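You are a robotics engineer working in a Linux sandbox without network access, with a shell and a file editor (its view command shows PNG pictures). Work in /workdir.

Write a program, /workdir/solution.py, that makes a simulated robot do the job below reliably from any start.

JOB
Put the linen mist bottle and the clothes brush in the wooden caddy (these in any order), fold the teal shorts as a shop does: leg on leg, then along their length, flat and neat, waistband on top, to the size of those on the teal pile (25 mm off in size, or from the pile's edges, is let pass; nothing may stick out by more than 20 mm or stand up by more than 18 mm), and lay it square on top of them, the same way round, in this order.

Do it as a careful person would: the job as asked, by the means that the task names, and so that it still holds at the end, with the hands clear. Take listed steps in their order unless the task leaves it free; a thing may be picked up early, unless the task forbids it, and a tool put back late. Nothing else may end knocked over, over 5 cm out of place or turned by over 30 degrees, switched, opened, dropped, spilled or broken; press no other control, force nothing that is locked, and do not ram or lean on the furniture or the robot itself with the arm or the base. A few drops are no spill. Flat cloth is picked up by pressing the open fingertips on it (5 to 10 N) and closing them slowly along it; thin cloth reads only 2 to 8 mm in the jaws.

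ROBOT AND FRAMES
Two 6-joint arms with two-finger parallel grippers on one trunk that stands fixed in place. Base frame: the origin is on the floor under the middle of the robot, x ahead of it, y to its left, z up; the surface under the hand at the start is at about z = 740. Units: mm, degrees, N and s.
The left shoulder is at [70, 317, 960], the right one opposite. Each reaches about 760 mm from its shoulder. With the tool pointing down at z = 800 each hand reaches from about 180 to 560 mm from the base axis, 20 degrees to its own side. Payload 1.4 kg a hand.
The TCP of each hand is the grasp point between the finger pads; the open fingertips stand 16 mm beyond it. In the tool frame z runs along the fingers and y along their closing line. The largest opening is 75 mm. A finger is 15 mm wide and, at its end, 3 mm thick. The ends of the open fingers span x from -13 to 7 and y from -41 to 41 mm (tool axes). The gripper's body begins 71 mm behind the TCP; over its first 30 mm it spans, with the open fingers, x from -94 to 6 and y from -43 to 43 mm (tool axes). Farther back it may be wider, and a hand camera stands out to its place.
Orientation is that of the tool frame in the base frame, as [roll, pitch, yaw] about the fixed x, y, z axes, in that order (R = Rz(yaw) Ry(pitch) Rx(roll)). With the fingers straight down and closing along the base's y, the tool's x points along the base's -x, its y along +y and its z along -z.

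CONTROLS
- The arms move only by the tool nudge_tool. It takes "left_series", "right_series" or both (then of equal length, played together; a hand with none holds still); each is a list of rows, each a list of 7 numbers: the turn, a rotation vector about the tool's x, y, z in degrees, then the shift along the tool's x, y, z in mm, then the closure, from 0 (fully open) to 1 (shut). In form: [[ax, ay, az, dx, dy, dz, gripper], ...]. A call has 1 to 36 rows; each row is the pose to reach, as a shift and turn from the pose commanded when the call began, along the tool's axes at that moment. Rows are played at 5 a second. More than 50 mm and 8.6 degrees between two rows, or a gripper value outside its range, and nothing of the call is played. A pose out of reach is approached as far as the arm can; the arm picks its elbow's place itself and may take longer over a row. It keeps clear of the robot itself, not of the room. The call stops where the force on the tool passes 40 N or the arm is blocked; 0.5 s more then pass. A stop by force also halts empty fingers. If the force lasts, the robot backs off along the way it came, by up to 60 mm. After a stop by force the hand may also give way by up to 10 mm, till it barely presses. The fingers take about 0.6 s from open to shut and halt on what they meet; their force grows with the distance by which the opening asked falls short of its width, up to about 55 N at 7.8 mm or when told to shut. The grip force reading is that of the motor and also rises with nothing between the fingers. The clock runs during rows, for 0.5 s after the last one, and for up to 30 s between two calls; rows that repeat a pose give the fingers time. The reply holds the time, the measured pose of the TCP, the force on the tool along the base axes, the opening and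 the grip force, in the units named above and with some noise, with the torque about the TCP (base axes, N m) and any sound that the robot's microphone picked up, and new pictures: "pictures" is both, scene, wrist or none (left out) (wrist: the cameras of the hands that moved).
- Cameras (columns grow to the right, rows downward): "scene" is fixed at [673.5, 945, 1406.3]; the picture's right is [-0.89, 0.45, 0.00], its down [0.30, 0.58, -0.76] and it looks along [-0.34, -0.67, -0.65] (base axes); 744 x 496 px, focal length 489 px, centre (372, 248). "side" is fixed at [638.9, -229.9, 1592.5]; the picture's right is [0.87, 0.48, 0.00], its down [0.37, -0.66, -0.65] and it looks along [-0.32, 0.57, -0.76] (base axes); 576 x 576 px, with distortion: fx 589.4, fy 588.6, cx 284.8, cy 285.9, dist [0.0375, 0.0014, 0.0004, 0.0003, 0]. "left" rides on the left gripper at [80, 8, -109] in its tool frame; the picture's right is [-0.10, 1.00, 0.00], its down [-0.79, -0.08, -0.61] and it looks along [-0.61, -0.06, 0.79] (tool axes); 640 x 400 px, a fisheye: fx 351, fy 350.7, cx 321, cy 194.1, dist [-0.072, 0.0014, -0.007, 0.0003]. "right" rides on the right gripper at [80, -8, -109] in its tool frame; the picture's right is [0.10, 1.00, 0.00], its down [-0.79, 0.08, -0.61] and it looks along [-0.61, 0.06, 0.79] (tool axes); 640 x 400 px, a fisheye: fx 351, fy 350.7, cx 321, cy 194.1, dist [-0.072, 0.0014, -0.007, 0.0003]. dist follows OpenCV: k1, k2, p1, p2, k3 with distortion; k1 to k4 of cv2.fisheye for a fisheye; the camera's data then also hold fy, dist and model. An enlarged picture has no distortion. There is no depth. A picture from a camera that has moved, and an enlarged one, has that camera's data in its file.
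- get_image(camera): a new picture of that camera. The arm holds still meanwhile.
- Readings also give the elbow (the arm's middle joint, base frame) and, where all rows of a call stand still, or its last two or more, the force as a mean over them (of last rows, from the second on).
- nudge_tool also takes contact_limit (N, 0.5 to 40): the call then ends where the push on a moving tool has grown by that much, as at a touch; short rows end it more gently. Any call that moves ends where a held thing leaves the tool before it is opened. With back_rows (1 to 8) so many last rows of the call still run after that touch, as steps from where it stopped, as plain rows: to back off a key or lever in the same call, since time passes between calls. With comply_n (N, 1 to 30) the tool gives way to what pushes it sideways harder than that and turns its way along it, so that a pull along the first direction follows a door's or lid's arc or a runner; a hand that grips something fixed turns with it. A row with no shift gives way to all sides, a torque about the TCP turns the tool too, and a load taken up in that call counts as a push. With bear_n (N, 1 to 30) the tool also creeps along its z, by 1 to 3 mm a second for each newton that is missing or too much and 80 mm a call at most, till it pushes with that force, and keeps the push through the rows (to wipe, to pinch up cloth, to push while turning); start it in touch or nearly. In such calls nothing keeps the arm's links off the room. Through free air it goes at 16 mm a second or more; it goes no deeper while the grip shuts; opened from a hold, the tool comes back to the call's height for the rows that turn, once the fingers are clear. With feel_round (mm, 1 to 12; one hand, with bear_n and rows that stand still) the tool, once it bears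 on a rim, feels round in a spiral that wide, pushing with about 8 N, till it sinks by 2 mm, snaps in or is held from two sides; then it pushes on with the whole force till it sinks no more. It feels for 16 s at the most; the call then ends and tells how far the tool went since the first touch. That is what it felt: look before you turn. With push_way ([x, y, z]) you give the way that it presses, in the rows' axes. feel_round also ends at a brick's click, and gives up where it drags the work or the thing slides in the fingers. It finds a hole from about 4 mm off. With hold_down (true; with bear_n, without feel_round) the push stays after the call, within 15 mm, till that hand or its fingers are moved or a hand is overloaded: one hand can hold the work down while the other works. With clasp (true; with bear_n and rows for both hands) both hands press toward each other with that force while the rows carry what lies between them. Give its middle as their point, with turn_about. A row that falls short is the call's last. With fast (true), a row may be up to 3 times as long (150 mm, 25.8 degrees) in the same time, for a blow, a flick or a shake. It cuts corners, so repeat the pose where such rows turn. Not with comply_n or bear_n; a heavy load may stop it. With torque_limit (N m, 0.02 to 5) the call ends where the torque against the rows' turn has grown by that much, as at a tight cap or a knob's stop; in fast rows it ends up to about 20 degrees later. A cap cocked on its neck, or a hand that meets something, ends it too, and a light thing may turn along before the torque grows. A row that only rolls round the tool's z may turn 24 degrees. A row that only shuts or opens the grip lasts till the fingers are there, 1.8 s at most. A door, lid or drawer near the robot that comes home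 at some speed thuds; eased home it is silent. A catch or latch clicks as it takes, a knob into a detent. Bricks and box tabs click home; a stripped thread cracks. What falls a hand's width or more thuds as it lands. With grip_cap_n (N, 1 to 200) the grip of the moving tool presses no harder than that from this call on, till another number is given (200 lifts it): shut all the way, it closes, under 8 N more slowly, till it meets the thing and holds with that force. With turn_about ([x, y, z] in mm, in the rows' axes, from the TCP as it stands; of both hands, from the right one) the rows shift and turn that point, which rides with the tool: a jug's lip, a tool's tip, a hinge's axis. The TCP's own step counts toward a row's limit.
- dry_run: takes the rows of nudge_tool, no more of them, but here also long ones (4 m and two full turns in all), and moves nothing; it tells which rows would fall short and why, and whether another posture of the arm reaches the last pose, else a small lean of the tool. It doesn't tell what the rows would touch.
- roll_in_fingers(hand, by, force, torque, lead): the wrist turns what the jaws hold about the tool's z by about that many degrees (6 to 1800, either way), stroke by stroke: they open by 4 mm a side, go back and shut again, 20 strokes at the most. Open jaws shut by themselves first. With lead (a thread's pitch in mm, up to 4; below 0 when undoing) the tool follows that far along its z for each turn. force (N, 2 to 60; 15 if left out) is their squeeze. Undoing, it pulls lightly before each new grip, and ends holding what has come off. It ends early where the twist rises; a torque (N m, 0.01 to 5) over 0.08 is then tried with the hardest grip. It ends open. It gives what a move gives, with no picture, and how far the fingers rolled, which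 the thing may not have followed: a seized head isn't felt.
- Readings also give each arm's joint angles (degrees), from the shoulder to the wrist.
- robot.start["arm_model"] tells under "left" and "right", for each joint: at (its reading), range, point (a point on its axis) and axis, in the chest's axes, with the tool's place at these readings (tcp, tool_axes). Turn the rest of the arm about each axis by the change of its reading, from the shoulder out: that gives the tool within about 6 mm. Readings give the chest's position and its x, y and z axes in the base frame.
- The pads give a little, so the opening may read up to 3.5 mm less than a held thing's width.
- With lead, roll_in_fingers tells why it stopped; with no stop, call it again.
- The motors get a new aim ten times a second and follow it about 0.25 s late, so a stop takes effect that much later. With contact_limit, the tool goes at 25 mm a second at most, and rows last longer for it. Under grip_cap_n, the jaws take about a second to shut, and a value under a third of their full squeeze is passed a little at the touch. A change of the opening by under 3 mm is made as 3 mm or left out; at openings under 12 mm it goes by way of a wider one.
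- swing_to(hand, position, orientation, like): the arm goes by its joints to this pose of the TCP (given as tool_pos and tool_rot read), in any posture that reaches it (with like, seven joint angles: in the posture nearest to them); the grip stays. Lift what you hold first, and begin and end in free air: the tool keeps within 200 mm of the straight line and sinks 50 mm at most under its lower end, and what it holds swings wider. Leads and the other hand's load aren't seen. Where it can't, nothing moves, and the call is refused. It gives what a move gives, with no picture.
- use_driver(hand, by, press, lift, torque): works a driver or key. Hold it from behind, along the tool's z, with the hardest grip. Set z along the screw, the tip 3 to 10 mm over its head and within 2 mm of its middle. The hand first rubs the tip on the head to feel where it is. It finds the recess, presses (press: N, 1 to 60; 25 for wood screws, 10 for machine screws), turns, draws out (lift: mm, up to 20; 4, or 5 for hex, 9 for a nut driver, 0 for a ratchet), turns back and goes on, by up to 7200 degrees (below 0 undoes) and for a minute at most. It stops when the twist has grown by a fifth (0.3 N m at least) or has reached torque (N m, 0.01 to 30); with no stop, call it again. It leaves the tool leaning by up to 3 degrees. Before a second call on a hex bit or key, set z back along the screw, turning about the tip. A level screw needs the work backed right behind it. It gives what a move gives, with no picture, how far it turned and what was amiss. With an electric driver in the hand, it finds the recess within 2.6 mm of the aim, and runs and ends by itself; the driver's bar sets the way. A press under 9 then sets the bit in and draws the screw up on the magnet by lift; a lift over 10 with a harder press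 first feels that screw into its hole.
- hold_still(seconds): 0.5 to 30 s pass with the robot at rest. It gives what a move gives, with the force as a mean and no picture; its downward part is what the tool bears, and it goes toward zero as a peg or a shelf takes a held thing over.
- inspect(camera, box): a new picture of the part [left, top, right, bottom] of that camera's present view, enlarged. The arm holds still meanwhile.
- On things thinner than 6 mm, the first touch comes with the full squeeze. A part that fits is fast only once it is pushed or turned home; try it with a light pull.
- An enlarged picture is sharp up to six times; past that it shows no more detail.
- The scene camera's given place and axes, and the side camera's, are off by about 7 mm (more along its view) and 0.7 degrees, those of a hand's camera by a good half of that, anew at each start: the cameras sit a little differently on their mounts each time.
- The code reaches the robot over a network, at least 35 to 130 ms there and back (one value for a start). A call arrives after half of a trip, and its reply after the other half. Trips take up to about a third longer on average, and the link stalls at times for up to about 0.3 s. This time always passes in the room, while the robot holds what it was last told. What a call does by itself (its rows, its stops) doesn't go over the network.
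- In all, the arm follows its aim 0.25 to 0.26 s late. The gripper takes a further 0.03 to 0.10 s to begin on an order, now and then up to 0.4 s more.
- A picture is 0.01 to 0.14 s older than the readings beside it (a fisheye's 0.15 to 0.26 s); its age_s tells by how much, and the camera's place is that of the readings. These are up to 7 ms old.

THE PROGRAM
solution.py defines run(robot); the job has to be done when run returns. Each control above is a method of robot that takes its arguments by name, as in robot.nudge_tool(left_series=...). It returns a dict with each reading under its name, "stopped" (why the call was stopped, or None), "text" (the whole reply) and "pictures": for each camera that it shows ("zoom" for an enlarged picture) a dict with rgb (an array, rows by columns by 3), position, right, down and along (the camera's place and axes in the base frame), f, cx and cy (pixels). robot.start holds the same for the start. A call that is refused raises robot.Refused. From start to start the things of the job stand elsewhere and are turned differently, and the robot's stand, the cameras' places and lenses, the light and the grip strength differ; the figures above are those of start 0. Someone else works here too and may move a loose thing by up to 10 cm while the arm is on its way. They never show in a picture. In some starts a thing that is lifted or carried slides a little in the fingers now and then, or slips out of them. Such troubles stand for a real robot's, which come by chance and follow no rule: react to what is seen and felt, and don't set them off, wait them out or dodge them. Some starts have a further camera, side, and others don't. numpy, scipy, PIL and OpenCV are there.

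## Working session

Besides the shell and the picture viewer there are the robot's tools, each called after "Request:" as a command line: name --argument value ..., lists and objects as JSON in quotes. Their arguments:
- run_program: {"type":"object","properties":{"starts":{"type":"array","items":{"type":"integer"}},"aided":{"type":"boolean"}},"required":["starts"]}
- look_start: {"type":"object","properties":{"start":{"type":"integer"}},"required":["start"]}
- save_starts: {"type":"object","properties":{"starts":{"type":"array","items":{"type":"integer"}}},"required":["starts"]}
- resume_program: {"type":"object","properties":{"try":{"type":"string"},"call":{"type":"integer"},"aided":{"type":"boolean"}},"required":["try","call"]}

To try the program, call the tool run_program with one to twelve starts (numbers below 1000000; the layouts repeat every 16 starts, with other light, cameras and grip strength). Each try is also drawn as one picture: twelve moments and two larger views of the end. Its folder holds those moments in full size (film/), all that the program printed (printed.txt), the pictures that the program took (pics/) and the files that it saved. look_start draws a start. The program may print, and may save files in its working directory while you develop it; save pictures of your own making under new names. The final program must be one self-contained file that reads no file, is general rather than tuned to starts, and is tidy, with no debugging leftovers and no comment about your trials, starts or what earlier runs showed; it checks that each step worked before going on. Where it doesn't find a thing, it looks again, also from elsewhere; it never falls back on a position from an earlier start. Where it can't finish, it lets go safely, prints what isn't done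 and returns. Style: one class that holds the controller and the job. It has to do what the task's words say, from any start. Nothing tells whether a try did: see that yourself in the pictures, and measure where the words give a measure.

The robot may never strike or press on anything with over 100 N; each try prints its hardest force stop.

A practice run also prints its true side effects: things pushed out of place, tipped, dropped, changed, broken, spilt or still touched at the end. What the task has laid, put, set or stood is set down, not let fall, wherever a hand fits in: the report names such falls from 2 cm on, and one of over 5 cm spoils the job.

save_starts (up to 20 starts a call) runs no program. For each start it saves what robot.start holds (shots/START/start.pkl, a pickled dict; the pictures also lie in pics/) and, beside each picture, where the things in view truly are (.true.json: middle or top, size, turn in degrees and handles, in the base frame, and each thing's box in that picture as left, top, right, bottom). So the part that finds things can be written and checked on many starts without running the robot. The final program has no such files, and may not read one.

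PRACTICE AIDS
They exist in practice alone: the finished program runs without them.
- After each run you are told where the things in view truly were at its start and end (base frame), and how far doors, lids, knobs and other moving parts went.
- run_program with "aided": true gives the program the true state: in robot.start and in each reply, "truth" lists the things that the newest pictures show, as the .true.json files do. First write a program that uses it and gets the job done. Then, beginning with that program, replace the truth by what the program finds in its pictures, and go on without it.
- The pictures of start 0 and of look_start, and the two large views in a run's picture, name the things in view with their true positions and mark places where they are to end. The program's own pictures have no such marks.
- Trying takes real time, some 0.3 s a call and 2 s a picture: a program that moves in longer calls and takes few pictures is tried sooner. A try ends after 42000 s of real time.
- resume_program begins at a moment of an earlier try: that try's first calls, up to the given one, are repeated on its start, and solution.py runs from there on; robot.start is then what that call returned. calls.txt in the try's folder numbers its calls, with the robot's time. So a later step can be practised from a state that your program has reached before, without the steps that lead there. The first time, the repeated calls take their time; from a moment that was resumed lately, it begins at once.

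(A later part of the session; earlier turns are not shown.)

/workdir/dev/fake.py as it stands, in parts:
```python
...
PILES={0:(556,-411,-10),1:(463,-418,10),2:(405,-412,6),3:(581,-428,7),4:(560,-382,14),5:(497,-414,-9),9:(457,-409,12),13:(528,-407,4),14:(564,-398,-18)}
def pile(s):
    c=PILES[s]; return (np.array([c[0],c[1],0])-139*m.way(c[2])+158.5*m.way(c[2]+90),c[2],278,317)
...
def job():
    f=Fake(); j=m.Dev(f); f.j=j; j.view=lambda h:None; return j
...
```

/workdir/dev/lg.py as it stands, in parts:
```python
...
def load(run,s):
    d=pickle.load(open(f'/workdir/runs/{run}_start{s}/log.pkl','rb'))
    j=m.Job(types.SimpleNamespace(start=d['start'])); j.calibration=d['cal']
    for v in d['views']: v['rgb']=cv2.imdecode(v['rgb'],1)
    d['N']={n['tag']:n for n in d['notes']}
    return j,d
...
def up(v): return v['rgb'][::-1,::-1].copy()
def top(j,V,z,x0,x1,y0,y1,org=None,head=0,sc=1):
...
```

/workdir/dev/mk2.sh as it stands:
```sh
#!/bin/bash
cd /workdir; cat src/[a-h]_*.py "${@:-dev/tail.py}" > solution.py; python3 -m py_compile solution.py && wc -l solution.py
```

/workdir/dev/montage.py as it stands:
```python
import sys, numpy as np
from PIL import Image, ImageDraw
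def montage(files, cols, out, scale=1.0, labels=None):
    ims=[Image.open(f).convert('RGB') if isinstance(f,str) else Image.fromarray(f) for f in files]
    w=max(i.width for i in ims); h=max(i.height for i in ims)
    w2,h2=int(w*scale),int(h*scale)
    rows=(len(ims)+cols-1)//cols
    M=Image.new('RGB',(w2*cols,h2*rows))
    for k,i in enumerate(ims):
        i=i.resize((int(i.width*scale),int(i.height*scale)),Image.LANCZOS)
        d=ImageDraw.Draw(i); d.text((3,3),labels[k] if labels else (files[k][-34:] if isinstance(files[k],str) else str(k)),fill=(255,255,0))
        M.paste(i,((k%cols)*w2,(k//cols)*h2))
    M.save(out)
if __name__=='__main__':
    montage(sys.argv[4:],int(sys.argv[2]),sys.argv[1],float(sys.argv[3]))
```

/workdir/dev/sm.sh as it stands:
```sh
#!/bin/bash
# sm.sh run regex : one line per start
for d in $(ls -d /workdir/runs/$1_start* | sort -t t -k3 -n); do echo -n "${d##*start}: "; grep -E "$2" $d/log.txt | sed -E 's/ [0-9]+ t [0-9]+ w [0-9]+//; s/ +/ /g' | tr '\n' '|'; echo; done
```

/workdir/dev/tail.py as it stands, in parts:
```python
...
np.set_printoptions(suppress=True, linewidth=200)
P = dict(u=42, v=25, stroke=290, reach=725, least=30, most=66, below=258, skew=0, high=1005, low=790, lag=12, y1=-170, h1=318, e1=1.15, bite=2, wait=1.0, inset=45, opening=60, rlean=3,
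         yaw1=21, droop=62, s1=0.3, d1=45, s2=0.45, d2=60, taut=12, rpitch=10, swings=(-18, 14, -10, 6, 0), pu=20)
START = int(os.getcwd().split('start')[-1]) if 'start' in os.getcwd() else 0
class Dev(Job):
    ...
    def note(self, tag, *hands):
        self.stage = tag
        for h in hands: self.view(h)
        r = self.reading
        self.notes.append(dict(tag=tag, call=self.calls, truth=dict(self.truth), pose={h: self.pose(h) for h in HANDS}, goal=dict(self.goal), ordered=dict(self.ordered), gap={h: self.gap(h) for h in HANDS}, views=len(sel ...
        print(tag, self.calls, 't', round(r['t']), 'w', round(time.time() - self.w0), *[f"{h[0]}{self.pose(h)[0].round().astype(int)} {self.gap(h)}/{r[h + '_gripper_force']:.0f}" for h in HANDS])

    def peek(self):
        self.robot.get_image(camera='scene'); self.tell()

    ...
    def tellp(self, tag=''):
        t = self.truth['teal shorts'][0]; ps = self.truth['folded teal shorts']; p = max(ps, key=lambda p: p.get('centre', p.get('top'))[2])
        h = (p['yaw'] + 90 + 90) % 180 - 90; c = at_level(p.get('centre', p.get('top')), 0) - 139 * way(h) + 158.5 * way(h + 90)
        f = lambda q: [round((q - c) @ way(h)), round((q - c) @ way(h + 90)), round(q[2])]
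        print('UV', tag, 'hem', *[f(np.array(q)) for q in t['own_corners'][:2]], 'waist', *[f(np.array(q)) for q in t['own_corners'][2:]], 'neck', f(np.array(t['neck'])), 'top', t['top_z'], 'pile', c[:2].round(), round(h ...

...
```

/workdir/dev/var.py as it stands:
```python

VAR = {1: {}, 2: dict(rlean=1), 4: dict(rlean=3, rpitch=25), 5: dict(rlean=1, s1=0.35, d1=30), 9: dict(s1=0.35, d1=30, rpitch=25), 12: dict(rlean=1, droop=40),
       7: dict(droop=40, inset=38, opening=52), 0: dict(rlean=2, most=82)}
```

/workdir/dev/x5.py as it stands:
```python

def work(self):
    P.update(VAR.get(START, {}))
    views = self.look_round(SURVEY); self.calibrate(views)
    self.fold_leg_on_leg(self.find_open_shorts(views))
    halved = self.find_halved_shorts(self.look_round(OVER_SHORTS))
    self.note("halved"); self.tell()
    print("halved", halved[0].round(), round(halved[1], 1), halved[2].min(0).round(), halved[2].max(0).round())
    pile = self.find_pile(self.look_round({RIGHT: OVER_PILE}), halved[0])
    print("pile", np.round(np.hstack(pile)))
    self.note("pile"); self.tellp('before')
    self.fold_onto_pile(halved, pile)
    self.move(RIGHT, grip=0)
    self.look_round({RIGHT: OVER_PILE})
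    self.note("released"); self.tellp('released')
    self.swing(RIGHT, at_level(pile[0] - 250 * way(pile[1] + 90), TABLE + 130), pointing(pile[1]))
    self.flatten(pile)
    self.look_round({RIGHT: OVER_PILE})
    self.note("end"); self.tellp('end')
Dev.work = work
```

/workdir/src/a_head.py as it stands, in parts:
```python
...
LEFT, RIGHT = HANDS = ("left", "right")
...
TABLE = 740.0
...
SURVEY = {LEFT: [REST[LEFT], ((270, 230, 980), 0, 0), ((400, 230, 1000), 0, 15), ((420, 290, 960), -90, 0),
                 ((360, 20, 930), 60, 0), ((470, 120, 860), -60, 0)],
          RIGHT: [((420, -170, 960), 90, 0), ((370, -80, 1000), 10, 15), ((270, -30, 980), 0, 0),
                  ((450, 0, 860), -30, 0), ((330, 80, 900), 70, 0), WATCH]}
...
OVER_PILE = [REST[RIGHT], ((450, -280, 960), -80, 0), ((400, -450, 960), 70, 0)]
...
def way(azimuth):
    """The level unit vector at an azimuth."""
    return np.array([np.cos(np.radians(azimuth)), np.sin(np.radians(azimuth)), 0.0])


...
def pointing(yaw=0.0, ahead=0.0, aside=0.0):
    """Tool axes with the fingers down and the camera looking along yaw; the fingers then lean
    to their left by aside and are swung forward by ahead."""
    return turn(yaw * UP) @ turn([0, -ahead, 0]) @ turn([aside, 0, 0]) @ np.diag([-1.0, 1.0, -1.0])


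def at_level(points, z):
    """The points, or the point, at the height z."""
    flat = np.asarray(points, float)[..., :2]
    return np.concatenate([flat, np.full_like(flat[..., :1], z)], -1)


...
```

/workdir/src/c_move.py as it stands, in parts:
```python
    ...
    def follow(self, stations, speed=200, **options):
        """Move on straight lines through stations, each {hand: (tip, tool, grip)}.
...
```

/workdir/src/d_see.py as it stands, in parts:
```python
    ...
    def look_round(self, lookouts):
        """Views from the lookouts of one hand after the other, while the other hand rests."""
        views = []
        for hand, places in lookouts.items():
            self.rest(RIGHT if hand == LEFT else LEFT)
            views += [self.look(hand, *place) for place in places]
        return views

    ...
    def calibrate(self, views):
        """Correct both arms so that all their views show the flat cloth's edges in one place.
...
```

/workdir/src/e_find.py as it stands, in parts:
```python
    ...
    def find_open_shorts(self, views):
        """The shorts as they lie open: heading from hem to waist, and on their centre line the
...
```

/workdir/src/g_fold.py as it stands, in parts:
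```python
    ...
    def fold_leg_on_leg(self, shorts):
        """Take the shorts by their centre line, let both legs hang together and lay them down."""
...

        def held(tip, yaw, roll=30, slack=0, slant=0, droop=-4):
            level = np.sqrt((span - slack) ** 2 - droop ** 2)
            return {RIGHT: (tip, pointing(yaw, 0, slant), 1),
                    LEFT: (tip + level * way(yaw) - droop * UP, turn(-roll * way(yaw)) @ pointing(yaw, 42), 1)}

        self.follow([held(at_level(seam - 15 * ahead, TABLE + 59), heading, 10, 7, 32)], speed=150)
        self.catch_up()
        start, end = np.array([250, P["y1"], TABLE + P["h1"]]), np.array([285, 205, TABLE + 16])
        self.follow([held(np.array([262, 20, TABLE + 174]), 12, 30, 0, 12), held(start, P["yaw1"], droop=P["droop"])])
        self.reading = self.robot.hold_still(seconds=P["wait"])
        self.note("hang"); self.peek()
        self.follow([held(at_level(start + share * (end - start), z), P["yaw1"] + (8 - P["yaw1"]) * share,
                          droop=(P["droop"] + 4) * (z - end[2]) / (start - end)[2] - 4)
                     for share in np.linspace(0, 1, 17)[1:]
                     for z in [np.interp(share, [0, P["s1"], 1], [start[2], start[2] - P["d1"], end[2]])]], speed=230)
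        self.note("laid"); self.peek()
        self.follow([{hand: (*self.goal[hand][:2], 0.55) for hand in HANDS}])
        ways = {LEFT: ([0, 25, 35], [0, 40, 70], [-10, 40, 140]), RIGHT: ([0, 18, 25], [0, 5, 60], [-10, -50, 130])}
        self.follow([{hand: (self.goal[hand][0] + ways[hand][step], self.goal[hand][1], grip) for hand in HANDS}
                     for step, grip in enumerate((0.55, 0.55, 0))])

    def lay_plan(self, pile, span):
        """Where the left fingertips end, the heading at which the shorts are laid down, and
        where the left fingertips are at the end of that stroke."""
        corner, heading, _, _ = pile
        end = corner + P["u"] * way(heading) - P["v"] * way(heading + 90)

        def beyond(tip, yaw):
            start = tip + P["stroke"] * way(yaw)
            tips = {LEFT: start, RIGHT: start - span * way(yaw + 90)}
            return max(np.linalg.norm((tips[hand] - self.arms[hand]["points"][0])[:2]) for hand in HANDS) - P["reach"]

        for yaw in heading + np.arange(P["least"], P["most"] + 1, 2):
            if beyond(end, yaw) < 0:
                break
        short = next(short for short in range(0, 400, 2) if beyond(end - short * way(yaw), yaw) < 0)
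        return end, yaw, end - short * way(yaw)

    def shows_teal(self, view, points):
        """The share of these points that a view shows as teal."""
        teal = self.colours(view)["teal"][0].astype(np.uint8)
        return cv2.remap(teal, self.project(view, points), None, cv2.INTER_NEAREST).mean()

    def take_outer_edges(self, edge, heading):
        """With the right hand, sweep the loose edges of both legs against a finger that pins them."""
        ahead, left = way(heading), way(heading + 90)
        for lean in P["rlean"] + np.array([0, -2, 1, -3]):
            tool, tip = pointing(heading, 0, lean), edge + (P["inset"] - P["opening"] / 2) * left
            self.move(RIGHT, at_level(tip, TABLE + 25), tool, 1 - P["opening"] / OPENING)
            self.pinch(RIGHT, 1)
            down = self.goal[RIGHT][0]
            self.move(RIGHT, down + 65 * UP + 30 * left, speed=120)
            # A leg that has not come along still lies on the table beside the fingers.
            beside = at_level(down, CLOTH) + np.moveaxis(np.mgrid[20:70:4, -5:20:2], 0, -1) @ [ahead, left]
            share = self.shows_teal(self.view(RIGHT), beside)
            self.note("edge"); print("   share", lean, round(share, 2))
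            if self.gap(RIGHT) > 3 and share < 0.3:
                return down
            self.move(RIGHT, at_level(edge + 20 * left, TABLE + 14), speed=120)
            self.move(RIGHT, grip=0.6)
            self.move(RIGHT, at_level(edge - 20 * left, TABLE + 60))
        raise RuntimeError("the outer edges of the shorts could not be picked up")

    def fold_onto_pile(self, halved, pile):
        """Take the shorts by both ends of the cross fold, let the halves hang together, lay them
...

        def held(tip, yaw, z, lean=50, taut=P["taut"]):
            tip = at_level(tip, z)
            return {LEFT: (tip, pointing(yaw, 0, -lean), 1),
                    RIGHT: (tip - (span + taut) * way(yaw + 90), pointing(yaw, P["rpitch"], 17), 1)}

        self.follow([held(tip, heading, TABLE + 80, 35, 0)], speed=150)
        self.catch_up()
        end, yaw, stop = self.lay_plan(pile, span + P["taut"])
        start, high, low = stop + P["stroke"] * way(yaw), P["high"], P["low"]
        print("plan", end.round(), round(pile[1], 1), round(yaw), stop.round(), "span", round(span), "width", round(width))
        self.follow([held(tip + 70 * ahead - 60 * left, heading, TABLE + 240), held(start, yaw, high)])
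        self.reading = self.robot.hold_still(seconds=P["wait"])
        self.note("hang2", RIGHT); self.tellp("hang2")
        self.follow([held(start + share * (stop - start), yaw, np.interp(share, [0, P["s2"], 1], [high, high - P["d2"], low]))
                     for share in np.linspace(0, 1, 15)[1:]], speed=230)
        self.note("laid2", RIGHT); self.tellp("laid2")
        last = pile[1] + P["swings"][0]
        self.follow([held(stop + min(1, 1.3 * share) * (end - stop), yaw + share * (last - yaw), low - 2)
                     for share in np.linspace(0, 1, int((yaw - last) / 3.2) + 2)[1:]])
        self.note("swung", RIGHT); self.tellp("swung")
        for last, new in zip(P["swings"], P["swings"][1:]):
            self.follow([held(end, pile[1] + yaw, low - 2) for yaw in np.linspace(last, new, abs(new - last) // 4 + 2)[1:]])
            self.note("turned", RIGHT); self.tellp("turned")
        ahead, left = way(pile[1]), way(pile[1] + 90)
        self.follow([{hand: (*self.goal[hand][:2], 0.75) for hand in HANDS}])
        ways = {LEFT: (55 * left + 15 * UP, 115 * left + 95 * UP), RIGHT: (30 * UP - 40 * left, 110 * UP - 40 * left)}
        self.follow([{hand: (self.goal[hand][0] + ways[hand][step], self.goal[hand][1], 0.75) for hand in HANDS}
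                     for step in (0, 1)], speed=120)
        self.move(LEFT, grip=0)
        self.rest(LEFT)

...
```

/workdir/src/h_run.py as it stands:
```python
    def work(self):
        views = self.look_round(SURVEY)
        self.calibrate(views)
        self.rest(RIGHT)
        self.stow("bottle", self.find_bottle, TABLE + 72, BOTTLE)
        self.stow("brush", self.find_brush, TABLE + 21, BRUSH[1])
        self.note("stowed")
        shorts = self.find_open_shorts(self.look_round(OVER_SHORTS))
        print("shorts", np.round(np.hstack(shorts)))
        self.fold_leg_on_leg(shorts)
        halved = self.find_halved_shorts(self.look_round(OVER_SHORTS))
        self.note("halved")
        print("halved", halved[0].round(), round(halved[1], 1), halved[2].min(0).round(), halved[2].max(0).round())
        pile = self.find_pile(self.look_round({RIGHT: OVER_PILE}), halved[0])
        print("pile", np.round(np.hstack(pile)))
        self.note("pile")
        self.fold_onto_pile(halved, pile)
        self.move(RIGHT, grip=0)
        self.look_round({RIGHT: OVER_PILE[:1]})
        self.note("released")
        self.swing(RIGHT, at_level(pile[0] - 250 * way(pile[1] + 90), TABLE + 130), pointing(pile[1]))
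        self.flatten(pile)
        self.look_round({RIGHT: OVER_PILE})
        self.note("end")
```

```bash
cd /workdir && dev/sm.sh 048 'TRUE|share|SHORT|REFUSED|Error' | sed 's/TRUE//g; s/\.0//g; s/,//g'
```

```text
0:  [[233 -234 802] [259 -252 809] [631 -60 822] [612 -25 820]] [651 -14 1005] 1082| [[252 -9 741] [259 -44 743] [734 88 745] [714 125 741]] [723 271 773] 797| [[252 -10 741] [258 -44 743] [733 86 747] [714 125 741]] [723 280 746] 769| share 2 0.92| share 0 1| share 3 1| share -1 0.69| raise RuntimeError("the outer edges of the shorts could not be picked up")|RuntimeError: the outer edges of the shorts could not be picked up|
1:  [[229 -225 801] [255 -231 804] [629 -56 827] [609 -20 816]] [649 -11 1005] 1082| [[249 -14 741] [257 -45 745] [732 87 759] [722 92 742]] [726 269 772] 791| [[250 -13 741] [258 -45 745] [732 86 759] [723 92 742]] [727 278 745] 766| share 3 05|
2:  [[216 -147 789] [205 -172 800] [620 -42 823] [605 -11 819]] [645 -8 1007] 1078| [[246 -24 742] [258 -52 746] [733 81 759] [724 96 746]] [724 270 770] 793| [[246 -24 742] [258 -52 745] [732 81 762] [723 96 746]] [722 276 757] 763| share 1 0.93| share -1 0.92| share 2 0.91| share -2 0.9| raise RuntimeError("the outer edges of the shorts could not be picked up")|RuntimeError: the outer edges of the shorts could not be picked up|
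4:  [[232 -230 807] [256 -238 811] [629 -59 823] [613 -22 824]] [652 -14 1008] 1087| [[249 -7 741] [252 -38 744] [729 87 743] [695 140 741]] [723 269 776] 798| [[250 -7 741] [253 -39 744] [728 88 743] [695 140 741]] [721 281 747] 768| share 3 0.99| share 1 0.99| share 4 0.33| share 0 0.33| raise RuntimeError("the outer edges of the shorts could not be picked up")|RuntimeError: the outer edges of the shorts could not be picked up|
5:  [[230 -242 814] [258 -249 817] [628 -52 820] [611 -21 815]] [655 -10 1003] 1087| [[221 24 742] [226 8 746] [713 85 758] [707 103 744]] [725 274 773] 800| [[220 24 742] [225 8 744] [712 86 760] [707 104 744]] [726 282 751] 762| share 1 0.99| share -1 0.98| SHORT 117 edge right row 1 (row 1: the arm can't take that pose from this posture; short by 0 mm and 3 degrees)| share 2 0.97| share -2 0.93| raise RuntimeError("the outer edges of the shorts could not be picked up")|RuntimeError: the outer edges of the shorts could not be picked up|
7:  [[213 -225 809] [233 -241 813] [641 -42 840] [622 -10 833]] [657 -7 1023] 1083| [[254 -13 741] [261 -44 746] [736 87 758] [725 98 742]] [727 272 772] 792| [[254 -13 741] [261 -45 745] [736 87 759] [725 98 742]] [726 282 746] 767| share 3 0.91| share 1 0.91| share 4 0.91| share 0 0.23|
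9:  [[224 -215 795] [249 -235 803] [623 -60 810] [609 -31 807]] [651 -16 993] 1080| [[211 21 743] [218 -2 745] [705 78 758] [698 95 746]] [717 268 769] 800| [[212 21 742] [219 -2 744] [705 79 761] [699 95 746]] [717 275 754] 763| share 3 0.86| share 1 0.98| share 4 0.37| share 0 0.55| raise RuntimeError("the outer edges of the shorts could not be picked up")|RuntimeError: the outer edges of the shorts could not be picked up|
12:  [[169 -166 815] [186 -232 823] [638 -50 848] [616 -15 834]] [656 -14 1023] 1088| [[247 -14 741] [260 -49 744] [733 87 760] [721 90 742]] [727 266 771] 796| [[252 -11 741] [264 -46 744] [737 88 759] [726 92 742]] [731 278 747] 764| share 1 01|
```

```bash
cd /workdir
dev/sm.sh 048 'UV [^b]' | grep -E '^(12|7):' | tr '|' '\n' | sed 's/pile.*//; s/,//g'; cd dev && python3 - <<'E'
from lg import *
ims=[];lab=[]
for s in (0,2,4,7,1,12):
    j,d=load('048',s)
    n=[n for n in d['notes'] if n['tag']=='edge'][0]; ims.append(np.clip(up(d['views'][n['views']-1])*1.3,0,255).astype('u1')[60:400,180:560]); lab.append(f"{s} {n['gap']['right']}")
montage(ims,3,'m2.png',1.25,lab)
E
```

```text
7: UV hang2 hem [393 -112 804] [400 -143 847] waist [430 9 782] [386 -4 771] neck [312 161 775] top 1028.0 
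UV laid2 hem [304 -158 741] [277 -228 760] waist [356 -37 746] [329 -42 741] neck [244 118 743] top 813.0 
UV swung hem [141 -314 782] [69 -330 760] waist [251 -248 792] [240 -236 773] neck [285 -57 777] top 815.0 
UV turned hem [146 -312 782] [74 -324 752] waist [250 -244 796] [240 -235 775] neck [290 -57 772] top 839.0 
UV turned hem [146 -314 782] [74 -323 752] waist [253 -246 792] [242 -234 774] neck [289 -57 774] top 814.0 
UV turned hem [147 -314 782] [74 -323 752] waist [253 -245 793] [242 -233 775] neck [289 -57 773] top 832.0 
UV turned hem [147 -314 782] [74 -323 752] waist [253 -245 793] [242 -233 774] neck [289 -57 773] top 830.0 
UV released hem [147 -314 782] [75 -323 752] waist [253 -245 793] [242 -233 774] neck [289 -57 773] top 829.0 
UV end hem [147 -314 782] [74 -323 752] waist [253 -245 793] [242 -233 774] neck [289 -57 773] top 823.0 

12: UV hang2 hem [425 -104 791] [412 -137 820] waist [443 -38 811] [404 -26 781] neck [361 132 776] top 1043.0 
UV laid2 hem [318 -162 744] [294 -207 751] waist [346 -78 747] [322 -67 741] neck [261 88 745] top 825.0 
UV swung hem [157 -313 784] [102 -325 770] waist [245 -253 790] [235 -237 774] neck [282 -64 783] top 816.0 
UV turned hem [158 -312 784] [103 -325 767] waist [246 -251 792] [236 -236 774] neck [282 -62 780] top 822.0 
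UV turned hem [159 -313 783] [103 -325 767] waist [246 -252 791] [236 -236 774] neck [282 -63 781] top 823.0 
UV turned hem [158 -312 784] [103 -325 767] waist [246 -251 791] [236 -236 774] neck [282 -62 780] top 828.0 
UV turned hem [159 -313 783] [103 -325 767] waist [246 -251 791] [236 -236 774] neck [282 -62 781] top 830.0 
UV released hem [160 -313 783] [105 -325 764] waist [247 -251 790] [236 -236 774] neck [281 -62 783] top 829.0 
UV end hem [160 -313 783] [105 -325 764] waist [247 -251 791] [236 -236 774] neck [281 -63 783] top 824.0 
```

View /workdir/dev/m2.png

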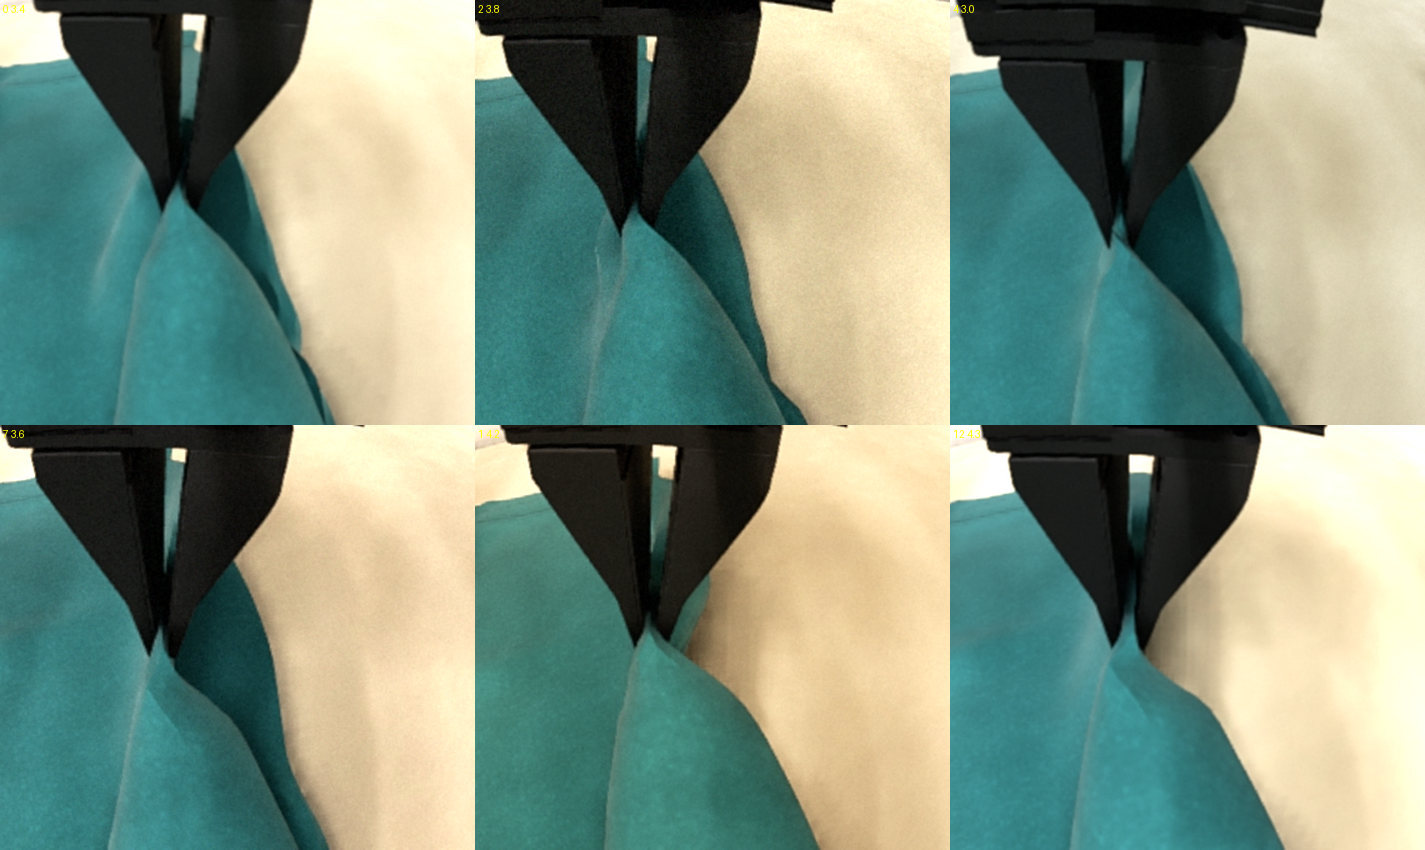

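```bash
cd /workdir/dev && python3 - <<'E'
from lg import *
ims=[];lab=[]
for run,s in (('048',0),('048',2),('048',4),('048',7),('048',5),('048',9)):
    j,d=load(run,s); n=d['N']['halved']; V=d['views'][n['views']-3:n['views']]
    box=(330,720,-80,170); A=top(j,V,745,*box,sc=1.3)
    n=[n for n in d['notes'] if n['tag']=='edge'][0]; B=top(j,[d['views'][n['views']-1]],743,*box,sc=1.3)
    r,g,b=A.astype(float).transpose(2,0,1); T=((np.minimum(g,1.2*b)-r)/(g+r+20)>0.15).astype('u1')
    B=np.clip(B*1.4,0,255).astype('u1'); cv2.drawContours(B,cv2.findContours(T,cv2.RETR_LIST,1)[0],-1,(255,0,0),1)
    ims.append(B); lab.append(str(s))
montage(ims,6,'m2.png',.8,lab)
E
```

```text
(no output)
```

View /workdir/dev/m2.png

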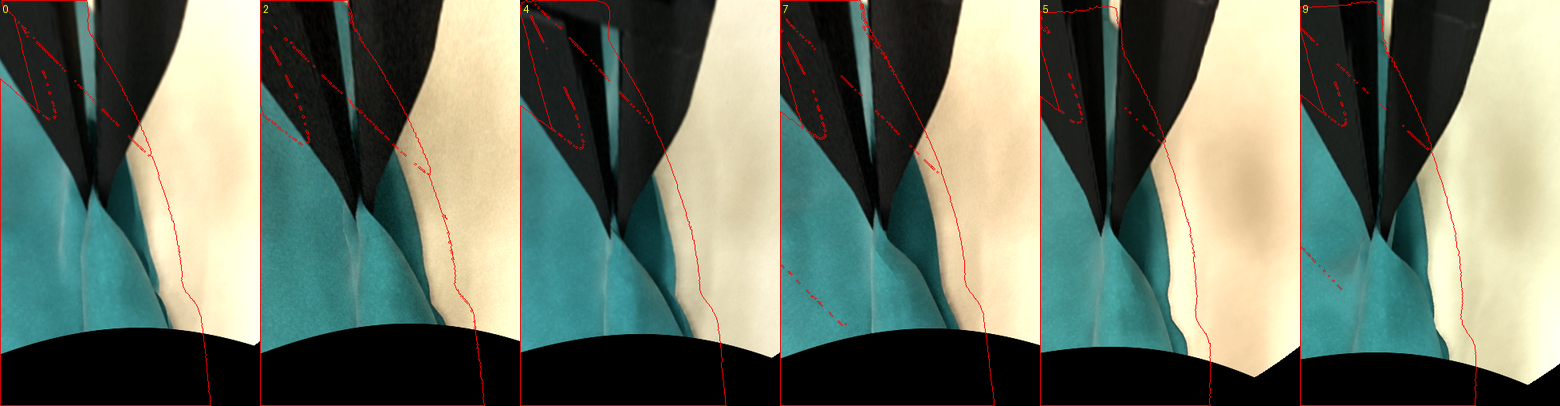

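```bash
cd /workdir
python3 - <<'E'
s=open('/workdir/src/g_fold.py').read()
s=s.replace('''        start, end = np.array([250, P["y1"]''','''        if P.get("hook"): return P["hook"](held)
        start, end = np.array([250, P["y1"]''')
open('/workdir/src/g_fold.py','w').write(s)
E
cat > dev/x8.py <<'E'

PROF = {'base': ([(s, 16 + 302 * (1 - s) ** 1.15) for s in np.linspace(0, 1, 11)], 230),
        'graze': ([(0, 305), (.1, 270), (.42, 235), (1, 16)], 230),
        'drag25': ([(0, 305), (.05, 250), (.35, 225), (1, 16)], 230),
        'drag50': ([(0, 305), (.12, 215), (.42, 205), (1, 16)], 230),
        'slowgraze': ([(0, 305), (.05, 270), (.42, 235), (1, 16)], 90),
        'steep': ([(0, 305), (.45, 120), (1, 16)], 230),
        'drag100': ([(0, 305), (.25, 160), (.55, 150), (1, 16)], 230)}
def work(self):
    views = self.look_round(SURVEY); self.calibrate(views)
    def hook(held):
        names = list(PROF); k = [1, 2, 5, 12].index(START); names = (names * 2)[2 * k:2 * k + 7]
        a, b = np.array([250, -170, 0.]), np.array([290, 240, 0.])
        for name in names:
            prof, speed = PROF[name]; S, Z = np.array(prof).T
            at = lambda s, z: held(at_level(a + s * (b - a), TABLE + z), 23 - 15 * s, droop=(z - 16) / 15 - 4)
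            self.follow([held(np.array([262, 20, TABLE + 200]), 14, 30, 0, 12), at(0.15, 318), at(0, 318)], speed=150)
            self.reading = self.robot.hold_still(seconds=2); self.robot.get_image(camera='scene'); h = np.array(self.truth['teal shorts'][0]['own_corners'])
            self.follow([at(s, np.interp(s, S, Z)) for s in np.linspace(0, 1, 21)[1:]], speed=speed)
            self.robot.get_image(camera='scene'); t = self.truth['teal shorts'][0]; c = np.array(t['own_corners'])
            print('RES', name, 'hem', int(c[0, 1] - c[1, 1]), int(c[1, 1]), 'waist', int(c[3, 1] - c[2, 1]), int(c[2, 1]), int(c[2, 2]), 'hang', int((h[0] - h[1]) @ way(113)), int(h[0, 2]), int(h[1, 2]))
            self.note(name)
    P['hook'] = hook
    self.fold_leg_on_leg(self.find_open_shorts(views))
Dev.work = work
E
dev/mk2.sh dev/tail.py dev/x8.py
```

```text
1041 solution.py
```

Request:
run_program --starts '[1,2,5,12]' --aided true

```text
start 1: the program crashed; ended at 163 s after 95 calls; force stops 0; side effects: shorts teal is still touched; picture: runs/049_start1/film.png
truly, at the start (base frame, mm): linen mist bottle middle [310.0, 467.0, 799.0], turned -114.0 degrees; wooden caddy top [531.0, 526.0, 746.0], turned -54.0 degrees; clothes brush middle [329.0, 539.0, 754.0], turned -16.0 degrees; teal shorts middle [458.0, 100.0, 743.0], its own corners (two of the hem, then the upper outer ends) [[220.0, 417.0, 746.0], [220.0, -217.0, 746.0], [700.0, -98.0, 747.0], [699.0, 295.0, 751.0]], the middle of its top edge [700.0, 100.0, 742.0], 100% lying open; wooden caddy middle [531.0, 526.0, 757.0], turned -54.0 degrees
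truly, at the end (base frame, mm): linen mist bottle middle [310.0, 467.0, 799.0], turned -114.0 degrees; wooden caddy top [531.0, 526.0, 746.0], turned -54.0 degrees; clothes brush middle [329.0, 539.0, 754.0], turned -16.0 degrees; teal shorts middle [497.0, 167.0, 748.0], its own corners (two of the hem, then the upper outer ends) [[260.0, 5.0, 741.0], [266.0, -15.0, 763.0], [740.0, 120.0, 762.0], [733.0, 122.0, 744.0]], the middle of its top edge [732.0, 302.0, 773.0], 47% lying open; wooden caddy middle [531.0, 526.0, 757.0], turned -54.0 degrees
Traceback (most recent call last):
  File "solution.py", line 1016, in run
    job.save(); sys.stdout = out
    ~~~~~~~~^^
  File "solution.py", line 994, in save
    pickle.dump(dict(views=self.views, trail=self.trail, notes=self.notes, cal=self.calibration, P=P, start={k: v for k, v in self.robot.start.items() if k != 'pictures'}), open('log.pkl', 'wb'))
    ~~~~~~~~~~~^^^^^^^^^^^^^^^^^^^^^^^^^^^^^^^^^^^^^^^^^^^^^^^^^^^^^^^^^^^^^^^^^^^^^^^^^^^^^^^^^^^^^^^^^^^^^^^^^^^^^^^^^^^^^^^^^^^^^^^^^^^^^^^^^^^^^^^^^^^^^^^^^^^^^^^^^^^^^^^^^^^^^^^^^^^^^^^^^^^^
AttributeError: Can't get local object 'work.<locals>.hook'

start 2: the program crashed; ended at 157 s after 95 calls; force stops 0; side effects: shorts teal is still touched; picture: runs/049_start2/film.png
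truly, at the start (base frame, mm): linen mist bottle middle [288.0, 453.0, 799.0], turned -79.0 degrees; wooden caddy top [581.0, 505.0, 746.0], turned -92.0 degrees; clothes brush middle [392.0, 534.0, 754.0], turned 22.0 degrees; teal shorts middle [458.0, 100.0, 743.0], its own corners (two of the hem, then the upper outer ends) [[220.0, 417.0, 746.0], [220.0, -217.0, 746.0], [700.0, -98.0, 747.0], [699.0, 295.0, 751.0]], the middle of its top edge [700.0, 100.0, 742.0], 100% lying open; wooden caddy middle [581.0, 505.0, 757.0], turned -92.0 degrees
truly, at the end (base frame, mm): linen mist bottle middle [288.0, 453.0, 799.0], turned -79.0 degrees; wooden caddy top [581.0, 505.0, 746.0], turned -92.0 degrees; clothes brush middle [392.0, 534.0, 754.0], turned 22.0 degrees; teal shorts middle [497.0, 170.0, 749.0], its own corners (two of the hem, then the upper outer ends) [[258.0, 42.0, 742.0], [266.0, -12.0, 744.0], [740.0, 123.0, 743.0], [693.0, 206.0, 741.0]], the middle of its top edge [731.0, 306.0, 772.0], 46% lying open; wooden caddy middle [581.0, 505.0, 757.0], turned -92.0 degrees
Traceback (most recent call last):
  File "solution.py", line 1016, in run
    job.save(); sys.stdout = out
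    ~~~~~~~~^^
  File "solution.py", line 994, in save
    pickle.dump(dict(views=self.views, trail=self.trail, notes=self.notes, cal=self.calibration, P=P, start={k: v for k, v in self.robot.start.items() if k != 'pictures'}), open('log.pkl', 'wb'))
    ~~~~~~~~~~~^^^^^^^^^^^^^^^^^^^^^^^^^^^^^^^^^^^^^^^^^^^^^^^^^^^^^^^^^^^^^^^^^^^^^^^^^^^^^^^^^^^^^^^^^^^^^^^^^^^^^^^^^^^^^^^^^^^^^^^^^^^^^^^^^^^^^^^^^^^^^^^^^^^^^^^^^^^^^^^^^^^^^^^^^^^^^^^^^^^^
AttributeError: Can't get local object 'work.<locals>.hook'

start 5: the program crashed; ended at 167 s after 95 calls; force stops 0; side effects: shorts teal is still touched; picture: runs/049_start5/film.png
truly, at the start (base frame, mm): linen mist bottle middle [456.0, 432.0, 799.0], turned -91.0 degrees; wooden caddy top [592.0, 512.0, 746.0], turned -68.0 degrees; clothes brush middle [263.0, 469.0, 754.0], turned -16.0 degrees; teal shorts middle [458.0, 100.0, 743.0], its own corners (two of the hem, then the upper outer ends) [[220.0, 417.0, 746.0], [220.0, -217.0, 746.0], [700.0, -98.0, 747.0], [699.0, 295.0, 751.0]], the middle of its top edge [700.0, 100.0, 742.0], 100% lying open; wooden caddy middle [592.0, 512.0, 757.0], turned -68.0 degrees
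truly, at the end (base frame, mm): linen mist bottle middle [456.0, 432.0, 799.0], turned -91.0 degrees; wooden caddy top [592.0, 512.0, 746.0], turned -68.0 degrees; clothes brush middle [263.0, 469.0, 754.0], turned -16.0 degrees; teal shorts middle [494.0, 176.0, 749.0], its own corners (two of the hem, then the upper outer ends) [[256.0, 15.0, 741.0], [260.0, 0.0, 763.0], [737.0, 123.0, 760.0], [730.0, 133.0, 742.0]], the middle of its top edge [730.0, 307.0, 775.0], 46% lying open; wooden caddy middle [592.0, 512.0, 757.0], turned -68.0 degrees
Traceback (most recent call last):
  File "solution.py", line 1016, in run
    job.save(); sys.stdout = out
    ~~~~~~~~^^
  File "solution.py", line 994, in save
    pickle.dump(dict(views=self.views, trail=self.trail, notes=self.notes, cal=self.calibration, P=P, start={k: v for k, v in self.robot.start.items() if k != 'pictures'}), open('log.pkl', 'wb'))
    ~~~~~~~~~~~^^^^^^^^^^^^^^^^^^^^^^^^^^^^^^^^^^^^^^^^^^^^^^^^^^^^^^^^^^^^^^^^^^^^^^^^^^^^^^^^^^^^^^^^^^^^^^^^^^^^^^^^^^^^^^^^^^^^^^^^^^^^^^^^^^^^^^^^^^^^^^^^^^^^^^^^^^^^^^^^^^^^^^^^^^^^^^^^^^^^
AttributeError: Can't get local object 'work.<locals>.hook'

start 12: the program crashed; ended at 164 s after 95 calls; force stops 0; side effects: shorts teal is still touched; picture: runs/049_start12/film.png
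truly, at the start (base frame, mm): linen mist bottle middle [367.0, 458.0, 799.0], turned -115.0 degrees; wooden caddy top [535.0, 533.0, 746.0], turned -56.0 degrees; clothes brush middle [363.0, 571.0, 754.0], turned -24.0 degrees; teal shorts middle [458.0, 100.0, 743.0], its own corners (two of the hem, then the upper outer ends) [[220.0, 417.0, 746.0], [220.0, -217.0, 746.0], [700.0, -98.0, 747.0], [699.0, 295.0, 751.0]], the middle of its top edge [700.0, 100.0, 742.0], 100% lying open; wooden caddy middle [535.0, 533.0, 757.0], turned -56.0 degrees
truly, at the end (base frame, mm): linen mist bottle middle [367.0, 458.0, 799.0], turned -115.0 degrees; wooden caddy top [535.0, 533.0, 746.0], turned -56.0 degrees; clothes brush middle [363.0, 571.0, 754.0], turned -24.0 degrees; teal shorts middle [494.0, 175.0, 749.0], its own corners (two of the hem, then the upper outer ends) [[253.0, 28.0, 741.0], [260.0, 0.0, 751.0], [736.0, 121.0, 765.0], [727.0, 125.0, 743.0]], the middle of its top edge [733.0, 301.0, 774.0], 47% lying open; wooden caddy middle [535.0, 533.0, 757.0], turned -56.0 degrees
Traceback (most recent call last):
  File "solution.py", line 1016, in run
    job.save(); sys.stdout = out
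    ~~~~~~~~^^
  File "solution.py", line 994, in save
    pickle.dump(dict(views=self.views, trail=self.trail, notes=self.notes, cal=self.calibration, P=P, start={k: v for k, v in self.robot.start.items() if k != 'pictures'}), open('log.pkl', 'wb'))
    ~~~~~~~~~~~^^^^^^^^^^^^^^^^^^^^^^^^^^^^^^^^^^^^^^^^^^^^^^^^^^^^^^^^^^^^^^^^^^^^^^^^^^^^^^^^^^^^^^^^^^^^^^^^^^^^^^^^^^^^^^^^^^^^^^^^^^^^^^^^^^^^^^^^^^^^^^^^^^^^^^^^^^^^^^^^^^^^^^^^^^^^^^^^^^^^
AttributeError: Can't get local object 'work.<locals>.hook'
```

```bash
cd /workdir && grep -E 'RES|SHORT|Error' runs/049_start*/log.txt | sed 's/runs.049_start//; s/.log.txt:RES//' | sort -k2,2 -s
```

```text
1 base hem 20 -14 waist 4 121 761 hang 22 797 803
12 base hem 28 -1 waist 4 122 764 hang 28 820 821
2 base hem 57 -14 waist 81 121 743 hang 33 807 807
5 base hem 21 1 waist 10 124 760 hang 28 819 821
1 drag100 hem 19 -14 waist 2 120 761 hang 29 808 808
12 drag100 hem 18 2 waist 4 121 765 hang 28 811 819
2 drag100 hem 54 -11 waist 82 121 744 hang 32 807 807
5 drag100 hem 13 0 waist 9 125 761 hang 28 819 821
1 drag25 hem 17 -12 waist 2 122 760 hang 28 806 806
12 drag25 hem 20 4 waist 3 121 762 hang 28 820 821
2 drag25 hem 54 -12 waist 84 120 743 hang 26 800 806
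5 drag25 hem 14 1 waist 9 122 759 hang 29 819 822
1 drag50 hem 16 -11 waist 2 121 760 hang 28 807 807
12 drag50 hem 24 2 waist 3 121 763 hang 29 821 823
2 drag50 hem 56 -13 waist 83 122 743 hang 31 806 808
5 drag50 hem 16 -1 waist 10 123 760 hang 28 818 820
1 graze hem 17 -11 waist 2 121 759 hang 28 805 806
12 graze hem 28 -1 waist 4 120 761 hang 29 820 821
2 graze hem 54 -12 waist 83 123 743 hang 33 809 809
5 graze hem 22 -2 waist 9 125 759 hang 29 819 821
1 slowgraze hem 18 -13 waist 2 121 759 hang 29 808 808
12 slowgraze hem 26 1 waist 3 121 762 hang 30 821 821
2 slowgraze hem 57 -14 waist 82 121 743 hang 31 806 807
5 slowgraze hem 7 -3 waist 12 123 763 hang 18 810 813
1 steep hem 20 -14 waist 3 121 760 hang 30 808 807
12 steep hem 28 0 waist 4 121 765 hang 30 823 824
2 steep hem 53 -12 waist 82 121 743 hang 32 805 807
5 steep hem 15 -3 waist 9 125 760 hang 20 811 815
```

```bash
cd /workdir
cd dev && python3 - <<'E'
from lg import *
ims=[];lab=[]
for run,s in (('045',1),('045',12),('048',12)):
    j,d=load(run,s); n=d['N']['end']
    for k in (3,2): ims.append(np.clip(up(d['views'][n['views']-k])*1.3,0,255).astype('u1')); lab.append(f"{run} {s}")
montage(ims[::2]+ims[1::2],3,'m2.png',.8,lab[::2]*2)
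E
```

```text
(no output)
```

View /workdir/dev/m2.png

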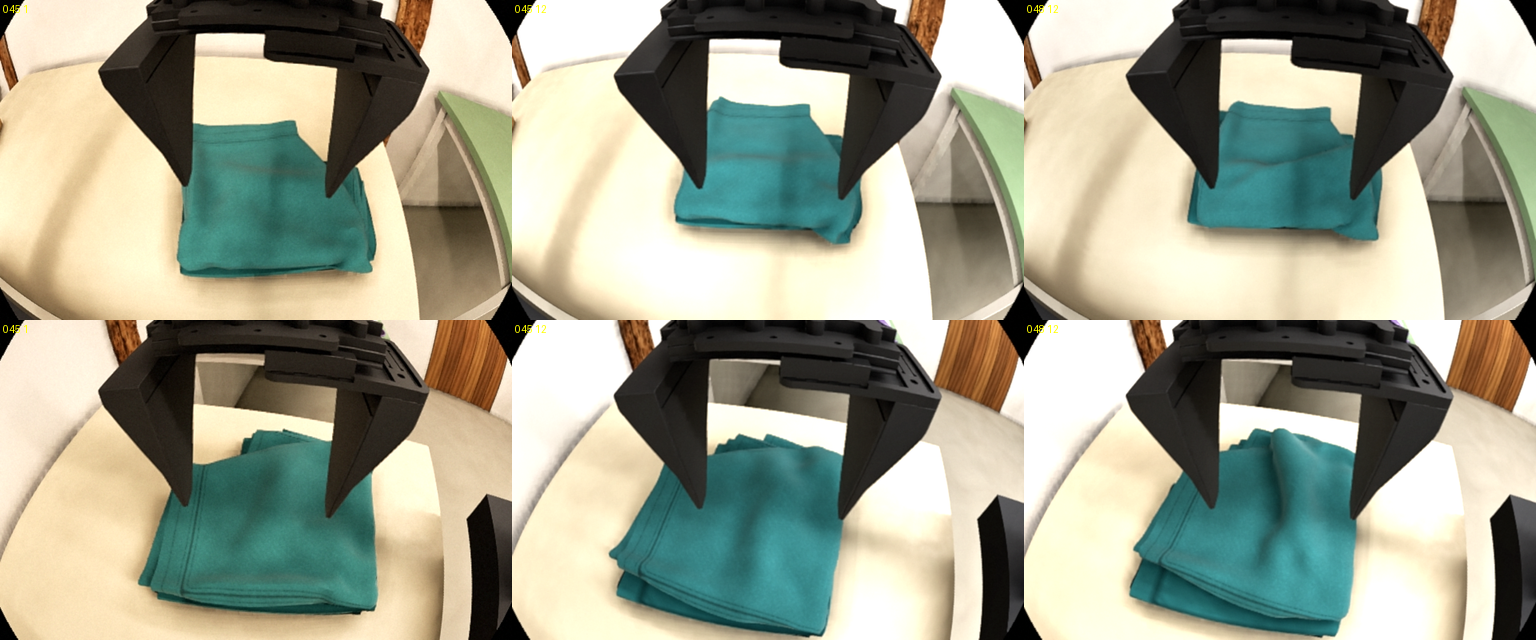

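```bash
cd /workdir && python3 - <<'E'
s=open('src/g_fold.py').read()
old=s[s.index('        if P.get("hook")'):s.index('        self.note("laid")')]
new='''        start, end = np.array([250, -170, 0]), np.array([290, 235, 0])

        def laying(share):
            z, droop = (np.interp(share, [0, 0.18, 0.5, 1], values) for values in ([315, 268, 190, 16], [59, 61, 40, -4]))
            return held(at_level(start + share * (end - start), TABLE + z), 21 - 13 * share, droop=droop)

        self.follow([held(np.array([262, 20, TABLE + 174]), 12, 30, 0, 12), laying(0)])
        self.reading = self.robot.hold_still(seconds=P["wait"])
        self.note("hang")
        self.follow([laying(share) for share in np.linspace(0, 1, 19)[1:]], speed=230)
'''
s=s.replace(old,new).replace('self.note("laid"); self.peek()','self.note("laid")')
old=s[s.index('    def lay_plan('):s.index('    def shows_teal(')]
new='''    def lay_plan(self, pile, span):
        """Where the left fingertips end, where they are while the shorts are turned, and the
        heading at which the shorts are laid down there."""
        corner, heading, _, _ = pile
        end = corner + P["u"] * way(heading) - P["v"] * way(heading + 90)

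        def reach(hand, tip):
            return np.linalg.norm((tip - self.arms[hand]["points"][0])[:2])

        for pull in np.arange(P["pull"], -1, -5):
            pivot = end + pull * way(heading)
            for yaw in heading + np.arange(P["least"], P["most"] + 1, 2):
                start = pivot + P["stroke"] * way(yaw)
                if reach(LEFT, pivot) < 735 and reach(RIGHT, start - span * way(yaw + 90)) < P["reach"]:
                    return end, pivot, yaw
        return end, pivot, yaw

'''
s=s.replace(old,new)
s=s.replace('''        for lean in P["rlean"] + np.array([0, -2, 1, -3]):
            tool, tip = pointing(heading, 0, lean), edge + (P["inset"] - P["opening"] / 2) * left
''','''        for more in (0, 15, 25, 35):
            lean = P["rlean"] if not more else 0
            tool, tip = pointing(heading, 0, lean), edge + (P["inset"] + more - P["opening"] / 2) * left
''')
s=s.replace('''        end, yaw, stop = self.lay_plan(''','''        end, stop, yaw = self.lay_plan(''')
old=s[s.index('        last = pile[1] + P["swings"][0]'):s.index('        ahead, left = way(pile[1]), way(pile[1] + 90)')]
new='''        last = pile[1] - P["lag"]
        self.follow([held(stop, between_, low - 2) for between_ in np.linspace(yaw, last, int((yaw - last) / 3.2) + 2)[1:]])
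        self.note("swung", RIGHT); self.tellp("swung")
        self.follow([held(end, pile[1], low - 2)], speed=100)
        self.note("turned", RIGHT); self.tellp("turned")
'''
s=s.replace(old,new)
open('src/g_fold.py','w').write(s)
s=open('dev/tail.py').read()
s=s.replace("lag=12","lag=6, pull=35").replace("most=66","most=86").replace("inset=45, opening=60, rlean=3","inset=60, opening=74, rlean=3")
s=s.replace("""'top', t['top_z'], 'pile'""","""'top', t['top_z'], *(['C'] + [f(np.array(q)) for q in t['corners']] if tag == 'end' else []), 'pile'""")
open('dev/tail.py','w').write(s)
s=open('dev/x5.py').read()
s=s.replace('''    self.look_round({RIGHT: OVER_PILE})
    self.note("released")''','''    self.look_round({RIGHT: OVER_PILE[:1]})
    self.note("released")''')
s=s.replace('''    self.look_round({RIGHT: OVER_PILE})
    self.note("end")''','''    at = lambda u, v, z: at_level(pile[0] + u * way(pile[1]) + v * way(pile[1] + 90), z); h = pile[1]
    self.look_round({RIGHT: [(at(0, -200, 960), h, -12), (at(100, -40, 960), h - 80, -10), (at(90, -290, 960), h + 70, -10)]})
    self.note("end")''')
open('dev/x5.py','w').write(s)
open('dev/var.py','w').write('''
B = dict(opening=42, inset=62, rlean=0); C = dict(opening=54, inset=60, rlean=1)
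VAR = {0: {}, 1: B, 2: C, 3: B, 4: {}, 7: dict(rpitch=28), 12: dict(B, rpitch=28), 14: C}
''')
E
dev/mk2.sh dev/tail.py dev/var.py dev/x5.py; cd dev; python3 - <<'E' | grep -E 'plan|Err'
from fake import *
j=job(); A=np.array; j.peek=lambda:None; j.tellp=lambda t:None; j.shows_teal=lambda *a:0; j.robot.hold_still=lambda seconds:j.reading; j.gap=lambda h: max(4,j.reading[h+'_finger_gap'])
j.fold_leg_on_leg((0,A([216,100,0.]),A([404,100,0.]),A([690,100,0.]),0))
cloth=A([[a,b] for a in range(0,480,2) for b in range(0,274,2)])
for s in (0,3,14): j.fold_onto_pile((A([717,309,0.]),3,cloth),pile(s))
for s in PILES: print('plan',s,*[np.round(x) for x in j.lay_plan(pile(s),215)],pile(s)[1])
E
```

```text
1040 solution.py
plan [ 484. -263.    0.] -10 76 [ 484. -263.    0.] span 190 width 270
plan [ 468. -307.    0.] 7 73 [ 473. -307.    0.] span 190 width 270
plan [ 513. -241.    0.] -18 68 [ 513. -241.    0.] span 190 width 270
plan 0 [ 484. -263.    0.] [ 484. -263.    0.] 76 -10
plan 1 [ 344. -303.    0.] [ 379. -297.    0.] 40 10
plan 2 [ 295. -289.    0.] [ 329. -286.    0.] 36 6
plan 3 [ 468. -307.    0.] [ 473. -307.    0.] 77 7
plan 4 [ 434. -276.    0.] [ 468. -267.    0.] 82 14
plan 5 [ 422. -267.    0.] [ 457. -272.    0.] 75 -9
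plan 9 [ 334. -299.    0.] [ 369. -291.    0.] 42 12
plan 13 [ 422. -281.    0.] [ 457. -278.    0.] 74 4
plan 14 [ 513. -241.    0.] [ 513. -241.    0.] 68 -18
```

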